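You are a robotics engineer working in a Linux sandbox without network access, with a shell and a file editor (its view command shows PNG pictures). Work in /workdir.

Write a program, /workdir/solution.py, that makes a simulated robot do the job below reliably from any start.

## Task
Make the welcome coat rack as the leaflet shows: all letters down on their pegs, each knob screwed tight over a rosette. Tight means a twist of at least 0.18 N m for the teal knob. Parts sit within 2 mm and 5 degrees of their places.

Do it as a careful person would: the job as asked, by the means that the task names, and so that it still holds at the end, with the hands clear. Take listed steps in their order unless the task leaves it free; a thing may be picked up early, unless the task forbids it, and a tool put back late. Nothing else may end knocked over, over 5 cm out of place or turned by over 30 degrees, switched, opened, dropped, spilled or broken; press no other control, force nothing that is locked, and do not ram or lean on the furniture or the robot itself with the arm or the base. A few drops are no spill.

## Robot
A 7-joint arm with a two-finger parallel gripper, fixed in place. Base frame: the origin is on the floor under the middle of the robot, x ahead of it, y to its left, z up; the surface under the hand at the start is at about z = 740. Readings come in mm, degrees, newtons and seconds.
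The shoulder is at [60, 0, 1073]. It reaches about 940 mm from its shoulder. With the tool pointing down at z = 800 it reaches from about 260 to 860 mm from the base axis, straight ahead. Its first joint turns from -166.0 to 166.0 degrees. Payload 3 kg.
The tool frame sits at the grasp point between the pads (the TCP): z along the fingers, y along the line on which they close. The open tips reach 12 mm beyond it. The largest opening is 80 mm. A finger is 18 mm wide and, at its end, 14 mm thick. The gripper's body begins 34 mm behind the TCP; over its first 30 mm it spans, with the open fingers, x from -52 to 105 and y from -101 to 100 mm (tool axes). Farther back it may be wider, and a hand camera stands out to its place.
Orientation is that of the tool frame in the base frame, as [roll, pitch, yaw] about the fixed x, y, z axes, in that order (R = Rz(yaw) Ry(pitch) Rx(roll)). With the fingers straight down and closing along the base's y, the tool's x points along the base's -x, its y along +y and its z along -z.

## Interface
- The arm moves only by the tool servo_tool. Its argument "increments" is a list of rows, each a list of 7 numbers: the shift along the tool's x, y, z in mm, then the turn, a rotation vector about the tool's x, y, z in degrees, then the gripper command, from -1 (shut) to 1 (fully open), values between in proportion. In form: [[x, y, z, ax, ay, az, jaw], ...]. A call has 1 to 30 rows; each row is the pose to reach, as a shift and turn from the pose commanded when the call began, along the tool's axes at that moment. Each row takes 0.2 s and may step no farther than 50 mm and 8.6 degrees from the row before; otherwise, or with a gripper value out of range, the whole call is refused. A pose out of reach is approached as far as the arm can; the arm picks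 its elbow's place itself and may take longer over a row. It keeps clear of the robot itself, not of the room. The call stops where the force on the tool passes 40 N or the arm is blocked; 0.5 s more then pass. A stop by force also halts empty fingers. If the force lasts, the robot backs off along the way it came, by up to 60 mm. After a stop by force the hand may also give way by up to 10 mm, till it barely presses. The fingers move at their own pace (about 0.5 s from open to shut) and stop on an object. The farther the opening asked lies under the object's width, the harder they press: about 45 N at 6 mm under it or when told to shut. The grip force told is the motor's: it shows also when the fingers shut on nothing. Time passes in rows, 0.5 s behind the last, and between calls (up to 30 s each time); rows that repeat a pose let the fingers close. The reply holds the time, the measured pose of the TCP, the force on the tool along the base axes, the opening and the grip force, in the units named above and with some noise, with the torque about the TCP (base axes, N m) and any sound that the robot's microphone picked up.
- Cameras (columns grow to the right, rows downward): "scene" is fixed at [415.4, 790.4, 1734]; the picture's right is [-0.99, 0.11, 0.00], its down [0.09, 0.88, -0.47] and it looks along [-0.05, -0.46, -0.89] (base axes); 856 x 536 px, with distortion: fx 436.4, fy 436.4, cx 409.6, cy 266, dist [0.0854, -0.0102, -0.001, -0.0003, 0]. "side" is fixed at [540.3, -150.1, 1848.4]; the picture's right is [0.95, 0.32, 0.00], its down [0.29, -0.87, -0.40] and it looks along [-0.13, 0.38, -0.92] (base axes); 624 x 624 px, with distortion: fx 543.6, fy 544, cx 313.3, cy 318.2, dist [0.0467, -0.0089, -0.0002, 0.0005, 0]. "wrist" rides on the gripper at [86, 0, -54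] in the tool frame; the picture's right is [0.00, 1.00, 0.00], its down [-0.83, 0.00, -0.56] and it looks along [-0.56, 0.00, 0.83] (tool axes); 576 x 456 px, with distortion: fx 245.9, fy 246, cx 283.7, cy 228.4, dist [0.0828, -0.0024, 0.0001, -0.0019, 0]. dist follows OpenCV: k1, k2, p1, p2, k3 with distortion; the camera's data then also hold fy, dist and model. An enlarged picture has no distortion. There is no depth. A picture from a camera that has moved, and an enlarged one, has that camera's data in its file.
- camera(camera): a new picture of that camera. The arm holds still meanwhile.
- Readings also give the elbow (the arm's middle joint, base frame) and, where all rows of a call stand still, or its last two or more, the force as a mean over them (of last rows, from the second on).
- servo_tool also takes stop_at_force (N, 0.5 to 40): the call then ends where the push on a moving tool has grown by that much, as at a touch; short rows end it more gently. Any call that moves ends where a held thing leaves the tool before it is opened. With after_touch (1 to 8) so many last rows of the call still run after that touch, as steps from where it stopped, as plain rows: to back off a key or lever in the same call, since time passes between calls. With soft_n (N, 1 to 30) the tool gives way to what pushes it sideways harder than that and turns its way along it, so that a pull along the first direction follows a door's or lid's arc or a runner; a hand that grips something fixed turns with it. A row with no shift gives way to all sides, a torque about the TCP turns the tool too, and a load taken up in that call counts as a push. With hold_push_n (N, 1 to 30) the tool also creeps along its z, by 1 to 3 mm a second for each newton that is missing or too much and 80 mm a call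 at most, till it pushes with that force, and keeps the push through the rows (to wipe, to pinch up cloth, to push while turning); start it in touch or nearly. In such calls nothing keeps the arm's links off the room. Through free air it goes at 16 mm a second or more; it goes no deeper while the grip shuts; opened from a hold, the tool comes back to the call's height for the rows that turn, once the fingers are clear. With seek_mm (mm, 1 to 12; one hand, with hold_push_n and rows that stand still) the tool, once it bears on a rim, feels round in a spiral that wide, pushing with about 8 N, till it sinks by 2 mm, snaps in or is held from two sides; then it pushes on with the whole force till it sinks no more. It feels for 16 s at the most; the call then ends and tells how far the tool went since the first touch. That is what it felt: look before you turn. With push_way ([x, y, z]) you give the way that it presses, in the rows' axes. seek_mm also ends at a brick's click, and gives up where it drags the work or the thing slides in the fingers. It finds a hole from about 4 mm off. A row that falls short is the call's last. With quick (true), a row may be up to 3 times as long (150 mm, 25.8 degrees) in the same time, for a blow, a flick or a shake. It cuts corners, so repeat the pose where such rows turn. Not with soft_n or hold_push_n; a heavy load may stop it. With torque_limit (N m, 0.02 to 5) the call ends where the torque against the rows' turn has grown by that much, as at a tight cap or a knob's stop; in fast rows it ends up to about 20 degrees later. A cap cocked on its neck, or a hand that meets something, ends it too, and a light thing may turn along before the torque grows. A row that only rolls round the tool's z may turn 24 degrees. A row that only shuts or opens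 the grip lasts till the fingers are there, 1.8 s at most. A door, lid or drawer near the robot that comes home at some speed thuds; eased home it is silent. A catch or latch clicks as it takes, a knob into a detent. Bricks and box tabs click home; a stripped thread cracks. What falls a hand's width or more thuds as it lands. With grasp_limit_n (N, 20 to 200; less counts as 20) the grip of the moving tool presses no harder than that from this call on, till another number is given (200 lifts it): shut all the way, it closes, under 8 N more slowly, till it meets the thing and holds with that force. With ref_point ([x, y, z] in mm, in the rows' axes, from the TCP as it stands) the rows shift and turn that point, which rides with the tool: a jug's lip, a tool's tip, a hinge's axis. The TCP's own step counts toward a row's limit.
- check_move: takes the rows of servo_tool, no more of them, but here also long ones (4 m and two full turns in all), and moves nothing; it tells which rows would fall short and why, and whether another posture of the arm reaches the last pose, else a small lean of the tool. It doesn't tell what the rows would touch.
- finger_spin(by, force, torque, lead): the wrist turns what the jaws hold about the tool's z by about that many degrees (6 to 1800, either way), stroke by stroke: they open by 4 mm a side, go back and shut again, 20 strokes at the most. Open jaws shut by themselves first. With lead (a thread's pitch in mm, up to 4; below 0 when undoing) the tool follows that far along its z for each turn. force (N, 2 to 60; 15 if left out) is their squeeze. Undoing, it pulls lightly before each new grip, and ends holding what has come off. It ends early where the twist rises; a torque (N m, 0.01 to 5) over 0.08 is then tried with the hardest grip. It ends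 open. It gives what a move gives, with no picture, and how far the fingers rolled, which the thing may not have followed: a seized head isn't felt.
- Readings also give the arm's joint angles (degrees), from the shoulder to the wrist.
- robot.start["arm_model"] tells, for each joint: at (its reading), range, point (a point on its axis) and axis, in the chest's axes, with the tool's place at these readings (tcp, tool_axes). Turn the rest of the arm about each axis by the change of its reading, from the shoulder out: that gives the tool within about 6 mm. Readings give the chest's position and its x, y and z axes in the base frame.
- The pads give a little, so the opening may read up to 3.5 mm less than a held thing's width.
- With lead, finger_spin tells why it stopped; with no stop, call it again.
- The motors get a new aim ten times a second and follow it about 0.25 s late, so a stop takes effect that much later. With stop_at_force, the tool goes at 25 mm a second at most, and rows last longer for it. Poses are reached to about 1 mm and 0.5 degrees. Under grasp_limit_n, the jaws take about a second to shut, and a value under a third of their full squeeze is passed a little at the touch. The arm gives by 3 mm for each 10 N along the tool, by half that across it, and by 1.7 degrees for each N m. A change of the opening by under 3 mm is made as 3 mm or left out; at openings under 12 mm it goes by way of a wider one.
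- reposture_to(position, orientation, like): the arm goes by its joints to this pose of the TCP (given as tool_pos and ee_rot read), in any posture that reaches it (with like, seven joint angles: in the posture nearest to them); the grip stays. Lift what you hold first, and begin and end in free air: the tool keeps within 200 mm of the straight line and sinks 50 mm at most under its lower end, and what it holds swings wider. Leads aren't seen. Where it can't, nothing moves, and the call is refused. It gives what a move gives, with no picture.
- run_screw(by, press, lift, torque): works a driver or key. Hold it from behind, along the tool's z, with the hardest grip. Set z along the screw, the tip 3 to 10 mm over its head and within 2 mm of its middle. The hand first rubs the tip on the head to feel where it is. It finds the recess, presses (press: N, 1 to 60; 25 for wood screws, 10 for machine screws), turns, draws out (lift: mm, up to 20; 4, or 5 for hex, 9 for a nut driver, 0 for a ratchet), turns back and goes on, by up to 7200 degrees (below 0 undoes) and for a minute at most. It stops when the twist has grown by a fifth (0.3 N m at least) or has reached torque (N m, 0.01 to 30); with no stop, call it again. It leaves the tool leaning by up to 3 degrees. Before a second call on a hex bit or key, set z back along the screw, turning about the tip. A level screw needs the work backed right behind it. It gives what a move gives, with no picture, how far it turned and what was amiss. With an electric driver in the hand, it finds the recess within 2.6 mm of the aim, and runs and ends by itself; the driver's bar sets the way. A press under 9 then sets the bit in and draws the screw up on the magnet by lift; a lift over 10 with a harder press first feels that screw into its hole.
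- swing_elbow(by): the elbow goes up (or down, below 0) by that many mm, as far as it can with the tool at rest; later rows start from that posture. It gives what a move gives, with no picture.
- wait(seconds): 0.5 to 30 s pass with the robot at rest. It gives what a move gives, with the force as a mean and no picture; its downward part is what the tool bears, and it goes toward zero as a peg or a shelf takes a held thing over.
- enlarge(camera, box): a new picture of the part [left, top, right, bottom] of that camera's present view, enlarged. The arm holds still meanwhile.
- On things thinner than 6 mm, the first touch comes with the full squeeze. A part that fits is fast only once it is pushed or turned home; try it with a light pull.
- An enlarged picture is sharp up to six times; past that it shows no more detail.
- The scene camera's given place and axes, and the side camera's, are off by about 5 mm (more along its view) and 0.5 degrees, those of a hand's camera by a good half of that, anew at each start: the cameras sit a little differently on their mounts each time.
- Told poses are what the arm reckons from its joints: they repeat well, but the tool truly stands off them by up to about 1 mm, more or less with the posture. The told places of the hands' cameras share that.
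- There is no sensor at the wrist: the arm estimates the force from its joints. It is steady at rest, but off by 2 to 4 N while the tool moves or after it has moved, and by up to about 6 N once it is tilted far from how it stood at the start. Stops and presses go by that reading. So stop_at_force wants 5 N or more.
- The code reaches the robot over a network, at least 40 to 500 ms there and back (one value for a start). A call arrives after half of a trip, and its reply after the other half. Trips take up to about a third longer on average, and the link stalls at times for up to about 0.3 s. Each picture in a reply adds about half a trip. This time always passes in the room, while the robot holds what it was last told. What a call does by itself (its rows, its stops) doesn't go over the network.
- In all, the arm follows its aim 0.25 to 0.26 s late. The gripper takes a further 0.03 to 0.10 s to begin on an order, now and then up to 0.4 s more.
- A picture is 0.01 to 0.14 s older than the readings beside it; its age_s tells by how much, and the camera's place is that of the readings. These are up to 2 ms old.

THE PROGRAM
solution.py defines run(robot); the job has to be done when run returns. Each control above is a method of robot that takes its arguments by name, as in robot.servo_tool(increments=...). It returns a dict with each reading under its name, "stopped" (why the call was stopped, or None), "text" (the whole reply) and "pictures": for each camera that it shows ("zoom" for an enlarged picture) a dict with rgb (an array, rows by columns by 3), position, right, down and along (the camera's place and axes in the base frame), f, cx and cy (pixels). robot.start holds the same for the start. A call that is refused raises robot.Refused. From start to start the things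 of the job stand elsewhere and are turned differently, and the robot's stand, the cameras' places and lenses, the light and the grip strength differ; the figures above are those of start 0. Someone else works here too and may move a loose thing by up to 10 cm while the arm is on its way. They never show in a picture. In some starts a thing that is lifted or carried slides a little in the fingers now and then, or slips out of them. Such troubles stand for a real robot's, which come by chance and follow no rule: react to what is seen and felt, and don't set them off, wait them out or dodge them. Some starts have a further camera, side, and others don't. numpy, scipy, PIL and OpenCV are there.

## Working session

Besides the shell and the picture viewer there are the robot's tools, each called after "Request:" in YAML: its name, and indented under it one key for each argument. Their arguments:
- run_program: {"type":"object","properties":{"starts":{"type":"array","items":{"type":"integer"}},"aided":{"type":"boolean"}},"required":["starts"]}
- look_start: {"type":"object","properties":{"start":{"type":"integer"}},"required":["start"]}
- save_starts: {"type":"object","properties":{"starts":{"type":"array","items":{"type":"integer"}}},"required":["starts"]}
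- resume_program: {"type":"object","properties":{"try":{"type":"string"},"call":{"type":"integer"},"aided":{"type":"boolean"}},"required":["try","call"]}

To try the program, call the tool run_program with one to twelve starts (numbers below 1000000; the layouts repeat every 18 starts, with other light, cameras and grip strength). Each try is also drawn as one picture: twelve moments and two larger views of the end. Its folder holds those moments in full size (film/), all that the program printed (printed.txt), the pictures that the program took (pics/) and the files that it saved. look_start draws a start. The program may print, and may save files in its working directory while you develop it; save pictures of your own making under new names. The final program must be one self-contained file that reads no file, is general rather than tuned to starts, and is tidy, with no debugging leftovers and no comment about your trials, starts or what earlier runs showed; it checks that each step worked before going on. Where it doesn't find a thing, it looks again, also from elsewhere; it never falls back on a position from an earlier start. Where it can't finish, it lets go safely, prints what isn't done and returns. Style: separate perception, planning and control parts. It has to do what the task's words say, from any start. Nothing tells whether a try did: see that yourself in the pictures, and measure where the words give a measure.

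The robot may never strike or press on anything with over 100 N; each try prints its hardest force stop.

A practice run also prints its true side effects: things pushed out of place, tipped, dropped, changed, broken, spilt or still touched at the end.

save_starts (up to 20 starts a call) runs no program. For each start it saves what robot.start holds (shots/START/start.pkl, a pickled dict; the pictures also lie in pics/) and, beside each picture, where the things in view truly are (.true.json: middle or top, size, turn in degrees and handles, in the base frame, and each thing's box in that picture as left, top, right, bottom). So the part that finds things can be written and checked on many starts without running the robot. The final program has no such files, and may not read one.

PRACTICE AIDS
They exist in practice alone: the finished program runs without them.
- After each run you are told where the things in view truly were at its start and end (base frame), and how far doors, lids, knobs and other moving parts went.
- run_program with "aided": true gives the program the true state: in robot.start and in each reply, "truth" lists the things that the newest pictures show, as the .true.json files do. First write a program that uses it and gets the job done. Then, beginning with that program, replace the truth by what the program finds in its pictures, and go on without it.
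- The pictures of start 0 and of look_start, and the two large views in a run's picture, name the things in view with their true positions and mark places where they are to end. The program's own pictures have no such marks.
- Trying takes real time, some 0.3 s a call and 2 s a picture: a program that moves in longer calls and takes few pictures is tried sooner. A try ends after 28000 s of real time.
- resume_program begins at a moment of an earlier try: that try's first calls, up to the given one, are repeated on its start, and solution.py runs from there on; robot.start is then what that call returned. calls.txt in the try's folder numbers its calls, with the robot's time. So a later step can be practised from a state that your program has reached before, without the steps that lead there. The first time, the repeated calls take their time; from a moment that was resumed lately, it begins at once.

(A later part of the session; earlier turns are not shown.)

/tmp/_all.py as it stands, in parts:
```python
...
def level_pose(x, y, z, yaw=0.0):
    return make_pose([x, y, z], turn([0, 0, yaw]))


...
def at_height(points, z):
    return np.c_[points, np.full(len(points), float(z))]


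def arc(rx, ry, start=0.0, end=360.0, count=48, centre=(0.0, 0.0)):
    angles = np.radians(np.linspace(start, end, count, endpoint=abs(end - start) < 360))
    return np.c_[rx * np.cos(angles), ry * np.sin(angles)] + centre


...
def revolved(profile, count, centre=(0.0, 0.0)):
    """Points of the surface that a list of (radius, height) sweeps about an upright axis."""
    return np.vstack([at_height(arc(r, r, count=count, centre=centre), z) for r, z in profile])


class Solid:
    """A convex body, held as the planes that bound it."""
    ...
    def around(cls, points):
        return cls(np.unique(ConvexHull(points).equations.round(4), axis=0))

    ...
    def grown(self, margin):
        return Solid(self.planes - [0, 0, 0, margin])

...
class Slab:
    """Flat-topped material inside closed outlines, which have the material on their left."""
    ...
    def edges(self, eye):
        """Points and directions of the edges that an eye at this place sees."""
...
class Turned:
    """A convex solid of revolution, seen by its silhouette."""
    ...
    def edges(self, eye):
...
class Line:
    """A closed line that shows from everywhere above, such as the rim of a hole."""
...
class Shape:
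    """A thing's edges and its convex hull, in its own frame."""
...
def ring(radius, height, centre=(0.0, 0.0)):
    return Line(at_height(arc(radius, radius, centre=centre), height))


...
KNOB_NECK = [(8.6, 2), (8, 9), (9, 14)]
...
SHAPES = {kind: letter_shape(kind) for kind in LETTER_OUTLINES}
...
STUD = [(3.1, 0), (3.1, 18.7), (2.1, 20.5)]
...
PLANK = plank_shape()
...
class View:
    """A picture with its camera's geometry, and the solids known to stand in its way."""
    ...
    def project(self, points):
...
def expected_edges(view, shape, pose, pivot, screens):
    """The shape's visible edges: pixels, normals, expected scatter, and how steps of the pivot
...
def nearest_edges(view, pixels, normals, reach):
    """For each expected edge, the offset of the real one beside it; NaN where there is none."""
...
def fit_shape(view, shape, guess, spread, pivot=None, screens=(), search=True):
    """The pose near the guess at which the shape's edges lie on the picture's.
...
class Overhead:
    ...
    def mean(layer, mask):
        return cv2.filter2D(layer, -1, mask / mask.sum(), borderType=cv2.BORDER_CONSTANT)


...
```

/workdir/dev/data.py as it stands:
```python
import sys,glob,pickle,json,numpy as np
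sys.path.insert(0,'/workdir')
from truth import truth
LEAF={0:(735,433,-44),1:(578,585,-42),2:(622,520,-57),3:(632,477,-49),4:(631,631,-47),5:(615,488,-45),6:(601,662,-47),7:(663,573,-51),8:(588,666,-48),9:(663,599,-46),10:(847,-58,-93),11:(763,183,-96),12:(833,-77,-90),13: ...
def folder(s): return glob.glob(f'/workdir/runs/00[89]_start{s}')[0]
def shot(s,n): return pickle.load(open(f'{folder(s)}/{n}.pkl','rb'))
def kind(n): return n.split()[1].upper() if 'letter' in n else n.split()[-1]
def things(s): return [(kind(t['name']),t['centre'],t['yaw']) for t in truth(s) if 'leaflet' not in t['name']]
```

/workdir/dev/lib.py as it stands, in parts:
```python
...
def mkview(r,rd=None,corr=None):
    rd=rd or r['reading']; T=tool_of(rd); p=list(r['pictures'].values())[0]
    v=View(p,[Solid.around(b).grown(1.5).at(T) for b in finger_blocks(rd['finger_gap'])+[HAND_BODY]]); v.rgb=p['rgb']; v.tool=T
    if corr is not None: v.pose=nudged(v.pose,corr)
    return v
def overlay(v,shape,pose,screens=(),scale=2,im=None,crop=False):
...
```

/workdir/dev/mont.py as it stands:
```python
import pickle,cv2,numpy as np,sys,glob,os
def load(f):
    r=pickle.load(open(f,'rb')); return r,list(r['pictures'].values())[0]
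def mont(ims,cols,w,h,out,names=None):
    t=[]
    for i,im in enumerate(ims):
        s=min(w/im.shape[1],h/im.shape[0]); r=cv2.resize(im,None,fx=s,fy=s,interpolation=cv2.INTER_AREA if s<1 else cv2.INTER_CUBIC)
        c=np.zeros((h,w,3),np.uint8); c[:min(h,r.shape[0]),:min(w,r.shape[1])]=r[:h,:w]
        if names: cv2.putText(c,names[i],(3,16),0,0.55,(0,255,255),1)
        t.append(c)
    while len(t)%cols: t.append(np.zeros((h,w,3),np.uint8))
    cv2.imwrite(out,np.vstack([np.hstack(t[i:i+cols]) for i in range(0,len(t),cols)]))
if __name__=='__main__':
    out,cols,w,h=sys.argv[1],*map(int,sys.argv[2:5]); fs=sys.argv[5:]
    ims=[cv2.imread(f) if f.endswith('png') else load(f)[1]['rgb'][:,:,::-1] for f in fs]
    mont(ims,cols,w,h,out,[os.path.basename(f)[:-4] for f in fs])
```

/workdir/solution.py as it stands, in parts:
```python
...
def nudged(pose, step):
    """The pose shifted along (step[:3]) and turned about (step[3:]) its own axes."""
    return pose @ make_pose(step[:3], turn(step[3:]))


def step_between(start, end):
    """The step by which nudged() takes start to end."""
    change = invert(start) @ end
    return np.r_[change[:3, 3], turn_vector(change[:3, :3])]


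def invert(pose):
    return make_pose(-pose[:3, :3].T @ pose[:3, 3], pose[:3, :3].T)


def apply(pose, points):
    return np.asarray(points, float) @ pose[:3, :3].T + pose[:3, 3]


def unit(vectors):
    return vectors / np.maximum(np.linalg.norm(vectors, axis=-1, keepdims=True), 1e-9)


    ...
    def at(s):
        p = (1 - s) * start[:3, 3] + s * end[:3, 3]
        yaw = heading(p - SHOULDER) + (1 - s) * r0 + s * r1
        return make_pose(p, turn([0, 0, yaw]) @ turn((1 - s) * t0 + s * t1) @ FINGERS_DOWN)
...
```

View /tmp/m.png

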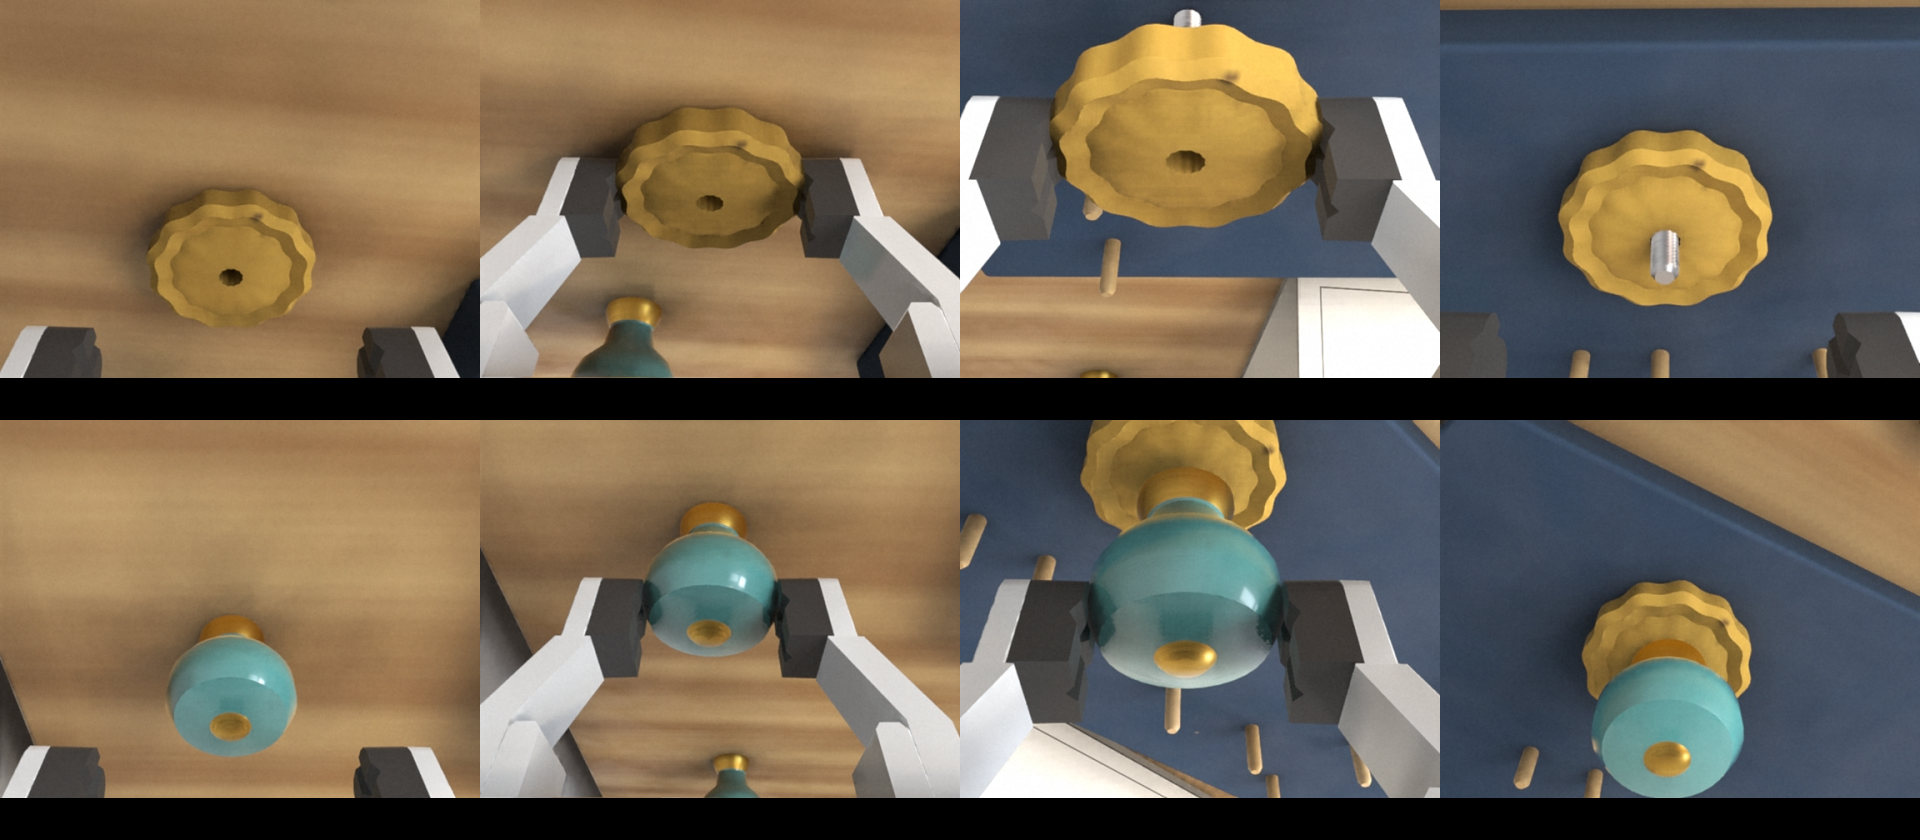

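```bash
cd /workdir/dev; ls ../runs/003_start11/ | grep -E '^(R|K)_'; cat > t_ring.py <<'E'
from lib import *
cal=pickle.load(open('calib.pkl','rb')); c,pl=cal[11]
def L(run,n):
    r=pickle.load(open(f'/workdir/runs/{run}_start11/{n}.pkl','rb'))
    rd=r.get('reading') or pickle.load(open(f'/workdir/runs/{run}_start11/{n}.pk','rb'))
    return mkview(r,rd,c)
def scal(r,z,a=0.03):
    circle = arc(1, 1, count=144)
    return circle * r*(1 + a * np.cos(12 * np.arctan2(circle[:, 1:], circle[:, :1])))
if __name__=='__main__':
    ims=[]
    T={'R_prez':level_pose(472,-226,740,80),'R_grip':level_pose(472,-226,740,80),'R_donez':pl@level_pose(145,-41,0)}
    for n in T:
        v=L('006',n); f=fit_shape(v,SHAPES['rosette'],T[n],np.array([3,3,.1,.05,.05,12])); print(n,f.support,f.pose[:3,3])
        sh=Shape([Line(at_height(scal(23.3,0),0)),Line(at_height(scal(23.3,0),7.5)),Line(at_height(scal(20.5,0),10)),Line(at_height(scal(17,0),8.5)),ring(3.3,8.5)],SHAPES['rosette'].corners)
        ims.append(overlay(v,sh,f.pose,scale=3,crop=True))
    mont(ims,3,640,560,'/tmp/m.png')
E
python3 t_ring.py
```

```text
K_0.pkl
K_1.pkl
K_2.pkl
K_3.pkl
K_4.pkl
R_0.pkl
R_1.pkl
R_2.pkl
R_3.pkl
R_4.pkl
R_prez 0.8089887640449438 [ 470.71 -227.12  739.97]
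R_grip 0.8428571428571429 [ 471.05 -227.77  739.8 ]
R_donez 0.5795454545454546 [497.27 -61.33 762.11]
```

View /tmp/m.png

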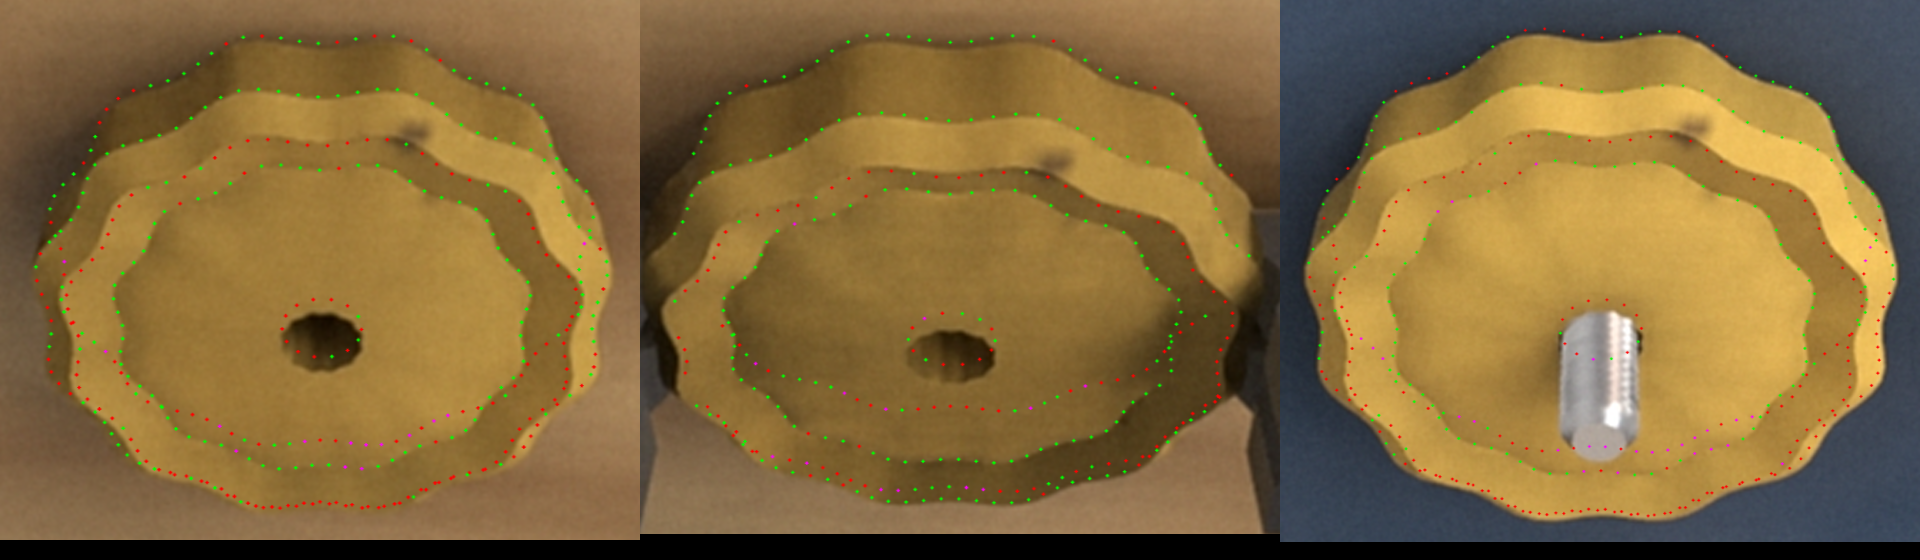

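```bash
cd /workdir/dev; grep -n "R_\|K_\|'R'\|'K'" ../runs/003_start11/solution.py | head; cat > t_ring2.py <<'E'
from t_ring import *
def ba(make,p0,groups,iters=4,names=None):
    # groups: list of [views, pose, spread]
    p=np.array(p0,float)
    for it in range(iters):
        sh=make(p); A=[];b=[]; nG=len(groups)
        for gi,g in enumerate(groups):
            for v in g[0]:
                px,n,sc,m=expected_edges(v,sh,g[1],g[1],g[3] if len(g)>3 else ())
                mm=np.linalg.norm(m[:,:3],axis=1)
                off=nearest_edges(v,px,n,1.5+(1.2 if it<2 else 0.7)*mm); k=np.isfinite(off)
                J=np.zeros((len(px),len(p)))
                for j in range(len(p)):
                    q=p.copy(); q[j]+=0.15; s2=make(q); P2,al2,_=s2.edges(apply(invert(g[1]),v.eye)); W=apply(g[1],P2); px2=v.project(W); t2=unit(v.project(W+0.1*al2@g[1][:3,:3].T)-px2)
                    d=np.linalg.norm(px[:,None]-px2[None],axis=2)+8*mm[:,None]*(1-np.abs((n[:,::-1]*[-1,1])@t2.T)); i=d.argmin(1)
                    n2=t2[i][:,::-1]*[1,-1]; n2*=np.sign((n2*n).sum(1))[:,None]
                    val=((px2[i]-px)*unit(n+n2)).sum(1)/0.15
                    J[:,j]=np.where(np.abs(val)<1.6*mm,val,0)
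                G=np.zeros((len(px),6*nG)); G[:,6*gi:6*gi+6]=m
                w=1/(0.15*mm+0.1)
                A.append((np.c_[J,G]*w[:,None])[k]); b.append((off*w)[k])
        A=np.vstack(A);b=np.concatenate(b); pri=np.r_[np.full(len(p),0.7),np.concatenate([g[2] for g in groups])]
        x=np.zeros(A.shape[1])
        for _ in range(8):
            w=1/(1+(b-A@x)**2); x=np.linalg.solve((A*w[:,None]).T@A+np.diag(pri**-2.),(A*w[:,None]).T@b)
        p+=x[:len(p)]
        for gi,g in enumerate(groups): g[1]=nudged(g[1],x[len(p)+6*gi:][:6])
        print(it,p,'inl %.2f'%np.mean(np.abs(b-A@x)<1))
    return p
if __name__=='__main__':
    def make(p):
        return Shape([Slab([scal(p[0],0,p[8]/23.3)],p[1],0.0,crease=True),Line(at_height(scal(p[2],0,p[8]/23.3),p[3]),2.0),Line(at_height(scal(p[4],0,p[8]/23.3),p[5]),2.0),ring(p[6],p[7])],SHAPES['rosette'].corners)
    flat=np.array([1,1,.01,.01,.01,2]); groups=[]
    p0=[23.3,7.5,20.8,10.2,17,8.5,3.3,10,0.7]
    def start(v,g,sp=[3,3,.1,.05,.05,12]): return fit_shape(v,make(p0),g,np.array(sp)).pose
    v=L('006','R_prez'); g=start(v,level_pose(472,-226,740,80)); groups.append([[v],g,flat])
    v=L('006','R_grip'); g=start(v,g); groups.append([[v],g,flat]); hold=invert(v.pose)@g
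    v=L('006','R_hovz'); groups.append([[v],v.pose@hold,np.array([1,1,.1,.1,.1,2])])
    v=L('006','R_donez'); groups.append([[v],start(v,pl@level_pose(145,-41,0)),flat,[Solid.around(revolved(STUD,8)).grown(.7).at(pl@level_pose(145,-41,0))]])
    vs=[L('003',f'R_{i}') for i in range(5)] if 'reading' in pickle.load(open('/workdir/runs/003_start11/R_0.pkl','rb')) else None
    print(pickle.load(open('/workdir/runs/003_start11/R_0.pkl','rb')).keys())
    p=ba(make,p0,groups)
    mont([overlay(g[0][0],make(p),g[1],scale=3,crop=True) for g in groups],4,480,420,'/tmp/m.png')
    print(step_between(pl@level_pose(145,-41,0),groups[3][1]))
E
python3 t_ring2.py
```

```text
85:    things={'C':(595,524),'E1':(340,417),'E2':(369,260),'L':(378,584),'M':(380,146),'O':(463,565),'W':(499,466),'R':(472,-226),'K':(559,-250)}
97:            a.snap(f'{n}_{i}',box=box_for(w,ring(c,48 if n not in 'KR' else 28,740,756 if n!='K' else 776),4))
dict_keys(['stopped', 'text', '3.60 times; it has an f, cx and cy of its own', 'truth', 'pictures'])
0 [23.63  7.33 21.13  9.39 17.08  7.85  3.32  9.36  0.67] inl 0.81
1 [23.68  7.19 21.16  9.25 17.11  7.71  3.32  9.22  0.67] inl 0.83
2 [23.69  7.18 21.17  9.23 17.11  7.68  3.32  9.21  0.67] inl 0.84
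3 [23.7   7.16 21.17  9.21 17.11  7.66  3.32  9.18  0.67] inl 0.85
[ 0.36  1.71  0.15  0.04 -0.01 14.64]
```

View /tmp/m.png

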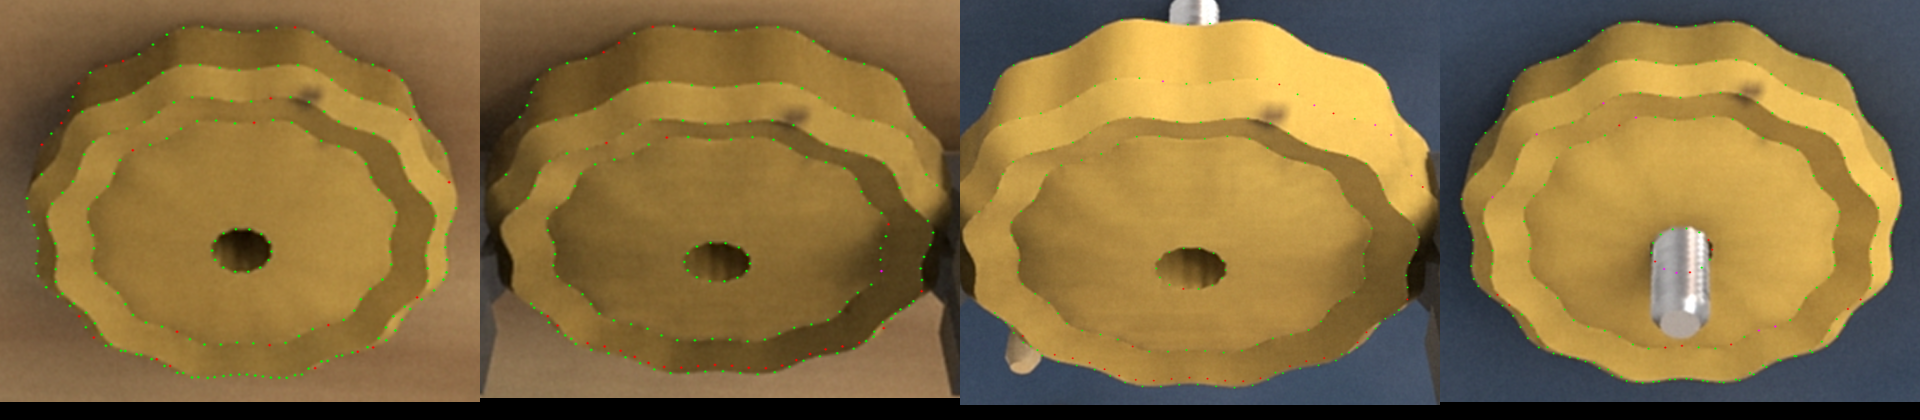

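```bash
cd /workdir/dev; cat > t_ring3.py <<'E'
from t_ring2 import *
def L3(n):
    p=list(pickle.load(open(f'/workdir/runs/003_start11/{n}.pkl','rb'))['pictures'].values())[0]; v=View(p); v.rgb=p['rgb']; v.pose=nudged(v.pose,c); return v
if __name__=='__main__':
    def make(p):
        return Shape([Slab([scal(p[0],0,p[8]/23.3)],p[1],0.0,crease=True),Line(at_height(scal(p[2],0,p[8]/23.3),p[3]),2.0),Line(at_height(scal(p[4],0,p[8]/23.3),p[5]),2.0),ring(p[6],p[7])],SHAPES['rosette'].corners)
    flat=np.array([1,1,.3,.01,.01,2]); groups=[]
    p0=[23.7,7.2,21.2,9.3,17.1,7.7,3.3,9.3,0.67]
    def start(v,g,sp=[3,3,.1,.05,.05,12]): return fit_shape(v,make(p0),g,np.array(sp)).pose
    v=L('006','R_prez'); g=start(v,level_pose(472,-226,740,80)); groups.append([[v],g,flat])
    v=L('006','R_grip'); g=start(v,g); groups.append([[v],g,flat]); hold=invert(v.pose)@g
    v=L('006','R_hovz'); groups.append([[v],v.pose@hold,np.array([1,1,1,.1,.1,2])])
    v=L('006','R_donez'); groups.append([[v],start(v,pl@level_pose(145,-41,0)),flat,[Solid.around(revolved(STUD,8)).grown(.7).at(pl@level_pose(145,-41,0))]])
    for i in range(5):
        v=L3(f'R_{i}'); groups.append([[v],start(v,groups[0][1]),flat]); print(v.eye-g[:3,3])
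    p=ba(make,p0,groups,5)
    for g in groups: print(g[1][:3,3])
    mont([overlay(g[0][0],make(p),g[1],scale=3,crop=True) for g in groups[4:]],5,380,380,'/tmp/m.png')
    print(step_between(pl@level_pose(145,-41,0),groups[3][1]))
    v=L('006','R_done'); f=fit_shape(v,PLANK,pl,np.array([2,2,.1,.05,.05,.5]),screens=[SHAPES['rosette'].solid.at(groups[3][1])]); print(step_between(pl,f.pose),f.support,step_between(f.pose@level_pose(145,-41,0),groups[3][1]))
E
python3 t_ring3.py
```

```text
[  1.32  -5.28 165.25]
[-40.2  -67.8  153.35]
[-80.01  45.55 146.34]
[ 38.04  69.65 153.25]
[-157.9    88.83  100.82]
0 [23.7   7.13 21.15  9.15 17.11  7.61  3.34  9.13  0.67] inl 0.86
1 [23.7   7.13 21.16  9.14 17.11  7.6   3.34  9.13  0.67] inl 0.87
2 [23.7   7.12 21.16  9.14 17.12  7.61  3.34  9.13  0.67] inl 0.88
3 [23.7   7.12 21.16  9.14 17.12  7.61  3.34  9.13  0.67] inl 0.88
4 [23.7   7.12 21.16  9.14 17.12  7.61  3.34  9.13  0.67] inl 0.88
[ 471.38 -227.05  740.3 ]
[ 471.76 -227.76  740.24]
[497.38 -61.3  788.65]
[498.   -61.3  762.27]
[ 470.73 -226.69  739.45]
[ 471.41 -226.34  739.76]
[ 471.3  -227.44  739.61]
[ 470.41 -227.5   739.59]
[ 471.89 -227.82  739.99]
[ 0.36  1.78  0.1   0.01  0.01 14.63]
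[ 0.46  0.8   0.04 -0.02  0.01  0.04] 0.9651741293532339 [-0.12  0.88  0.07  0.03 -0.01 14.59]
```

View /tmp/m.png

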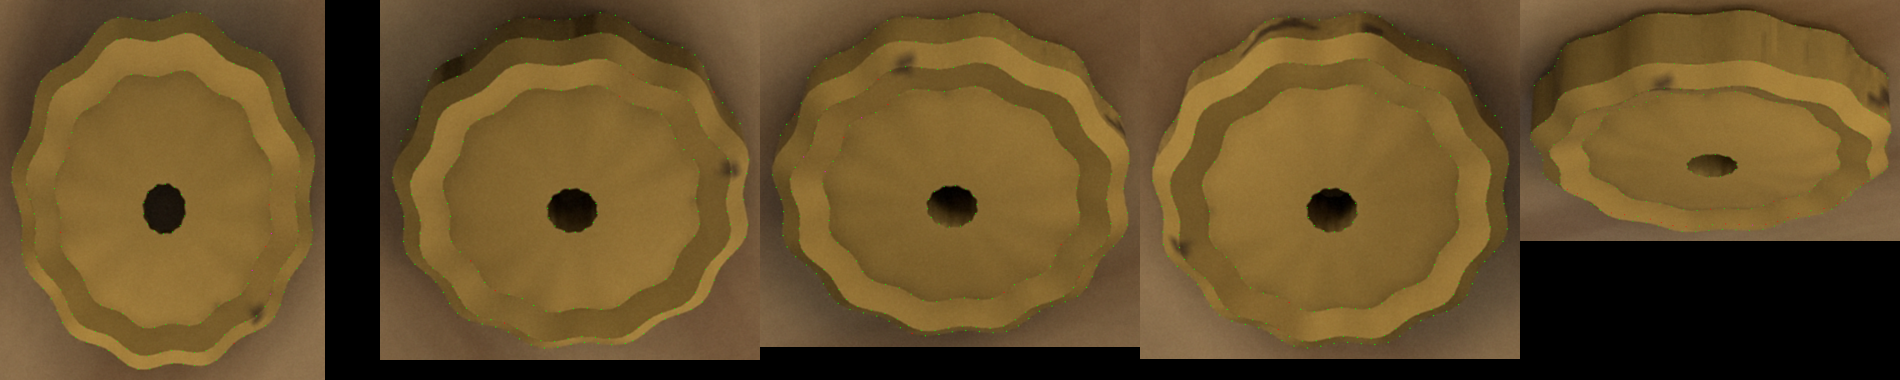

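```bash
cd /workdir/dev; cat > t_knob.py <<'E'
from t_ring3 import *
Z=[13,15,17,19,21,23,25,27,29,31]
def make(p):
    foot=[(p[0],p[1]),(p[0]-0.05,p[1]+1),(p[2],6)]
    bulb=list(zip(p[3:13],Z))+[(p[13],p[14]),(p[15],p[16])]
    screens = [Solid.around(revolved(q, 12)).grown(-0.2) for q in (KNOB_NECK, bulb)]
    return Shape([Turned(foot, spacing=1.0), Turned(bulb, slack=0.5), ring(p[13],p[14]), ring(p[15], p[16])],SHAPES['knob'].corners, screens)
p0=[10.5,0.3,8.6, 9,11.8,14,15.7,17,17.7,18,18,17.6,16.8, 15.3,33.5,5.4,36.2]
flat=np.array([1,1,.01,.01,.01,.01]); groups=[]
def start(v,g,sp=[3,3,.1,.05,.05,.01]): return fit_shape(v,make(p0),g,np.array(sp)).pose
vs=[L3(f'K_{i}') for i in range(5)]
g=start(vs[0],level_pose(559,-250,740,0)); groups.append([vs,g,flat])
v=L('006','K_prez'); groups.append([[v],start(v,g),flat])
p=ba(make,p0,groups,6)
for g in groups: print(g[1][:3,3])
mont([overlay(v,make(p),g[1],scale=2,crop=True) for g in groups for v in g[0]],3,600,520,'/tmp/m.png')
E
python3 t_knob.py
```

```text
0 [10.4  -0.24  8.56  9.42 11.94 14.22 16.05 17.49 17.59 17.84 18.13 17.74 16.49 15.01 33.96  5.34 36.49] inl 0.61
1 [10.45 -0.21  8.62  9.79 11.75 14.33 15.92 17.51 17.14 17.27 18.14 17.75 16.49 14.99 33.97  5.35 36.47] inl 0.61
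2 [10.47 -0.17  8.38  9.75 11.75 14.3  16.12 17.51 17.14 17.27 18.11 17.83 16.49 14.99 33.97  5.35 36.47] inl 0.61
3 [10.47 -0.19  8.59  9.76 11.75 14.32 16.13 17.53 17.14 17.27 17.99 18.01 16.49 14.99 33.96  5.35 36.47] inl 0.62
4 [10.47 -0.18  8.4   9.48 11.75 14.28 16.43 17.52 17.14 17.27 17.96 17.91 16.49 14.99 33.97  5.35 36.47] inl 0.64
5 [10.46 -0.21  8.45  9.52 11.65 14.18 16.56 17.49 17.14 17.27 17.9  17.89 16.49 14.99 33.96  5.35 36.47] inl 0.63
[ 558.72 -250.54  739.95]
[ 558.23 -250.81  739.97]
```

View /tmp/m.png

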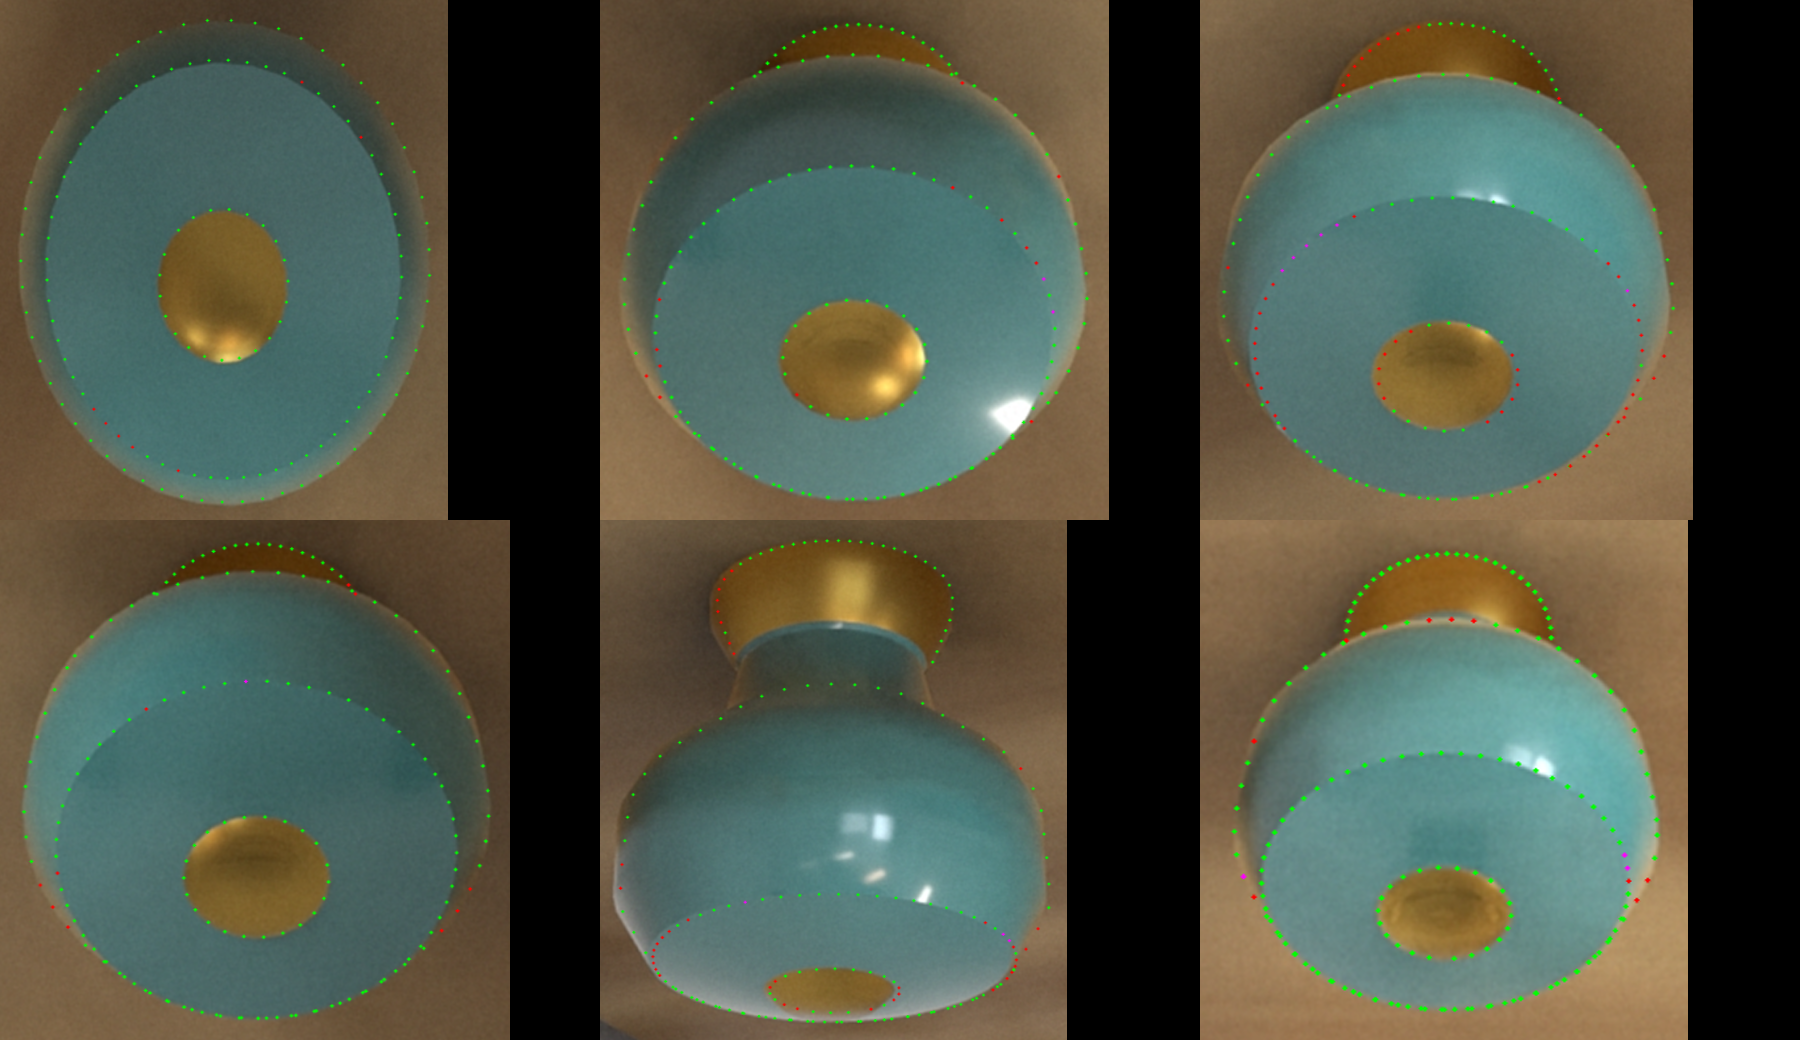

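```bash
cd /workdir/dev; cat > t_knob2.py <<'E'
from t_ring3 import *
def make(p):
    foot=[(p[0],0),(p[1],6)]
    bulb=[(8.8,12.5),(p[2],p[3]),(p[4],p[5]),(p[6],p[7]),(15,34),(5.35,36.5)]
    screens = [Solid.around(revolved(q, 12)).grown(-0.2) for q in (KNOB_NECK, bulb)]
    return Shape([Turned(foot, spacing=1.0), Turned(bulb, slack=0.5), ring(15,34), ring(5.35,36.5)],SHAPES['knob'].corners, screens)
p0=[10.5,8.5, 13.5,16.3,17.3,20.5,18,26.5]
flat=np.array([1,1,.01,.01,.01,.01]); groups=[]
def start(v,g,sp=[3,3,.1,.05,.05,.01]): return fit_shape(v,make(p0),g,np.array(sp)).pose
for v in [L3(f'K_{i}') for i in range(5)]+[L('006','K_prez'),L('006','K_grip')]:
    groups.append([[v],start(v,level_pose(559,-250,740,0)),flat])
hold=invert(v.pose)@groups[-1][1]; v=L('006','K_hovz'); groups.append([[v],v.pose@hold,np.array([1,1,1,.01,.01,.01])])
p=ba(make,p0,groups,5)
for g in groups: print(g[1][:3,3], g[0][0].eye-g[1][:3,3])
mont([overlay(v,make(p),g[1],scale=2,crop=True) for g in groups for v in g[0]],4,480,440,'/tmp/m.png')
E
python3 t_knob2.py
```

```text
0 [10.55  8.84 13.56 16.57 17.18 20.28 18.1  27.38] inl 0.79
1 [10.55  8.92 13.39 16.35 17.21 20.37 18.09 27.53] inl 0.79
2 [10.55  8.87 13.2  16.22 17.24 20.42 18.08 27.71] inl 0.80
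3 [10.56  8.91 13.   15.93 17.27 20.47 18.08 27.75] inl 0.80
4 [10.56  8.89 12.91 15.92 17.29 20.48 18.07 27.79] inl 0.80
[ 558.72 -250.3   740.04] [  1.01  -6.62 164.88]
[ 558.94 -250.59  740.  ] [-37.28 -70.1  153.63]
[ 558.33 -250.8   739.99] [-81.52  41.73 146.23]
[ 558.75 -250.51  740.  ] [ 34.99  69.2  153.71]
[ 558.12 -250.68  740.04] [-160.1    81.41  101.05]
[ 558.26 -250.81  739.92] [-84.95   1.45 112.81]
[ 558.4  -251.22  739.99] [-85.88   2.16  90.73]
[497.78 -59.42 778.08] [-61.6  -61.23  91.66]
```

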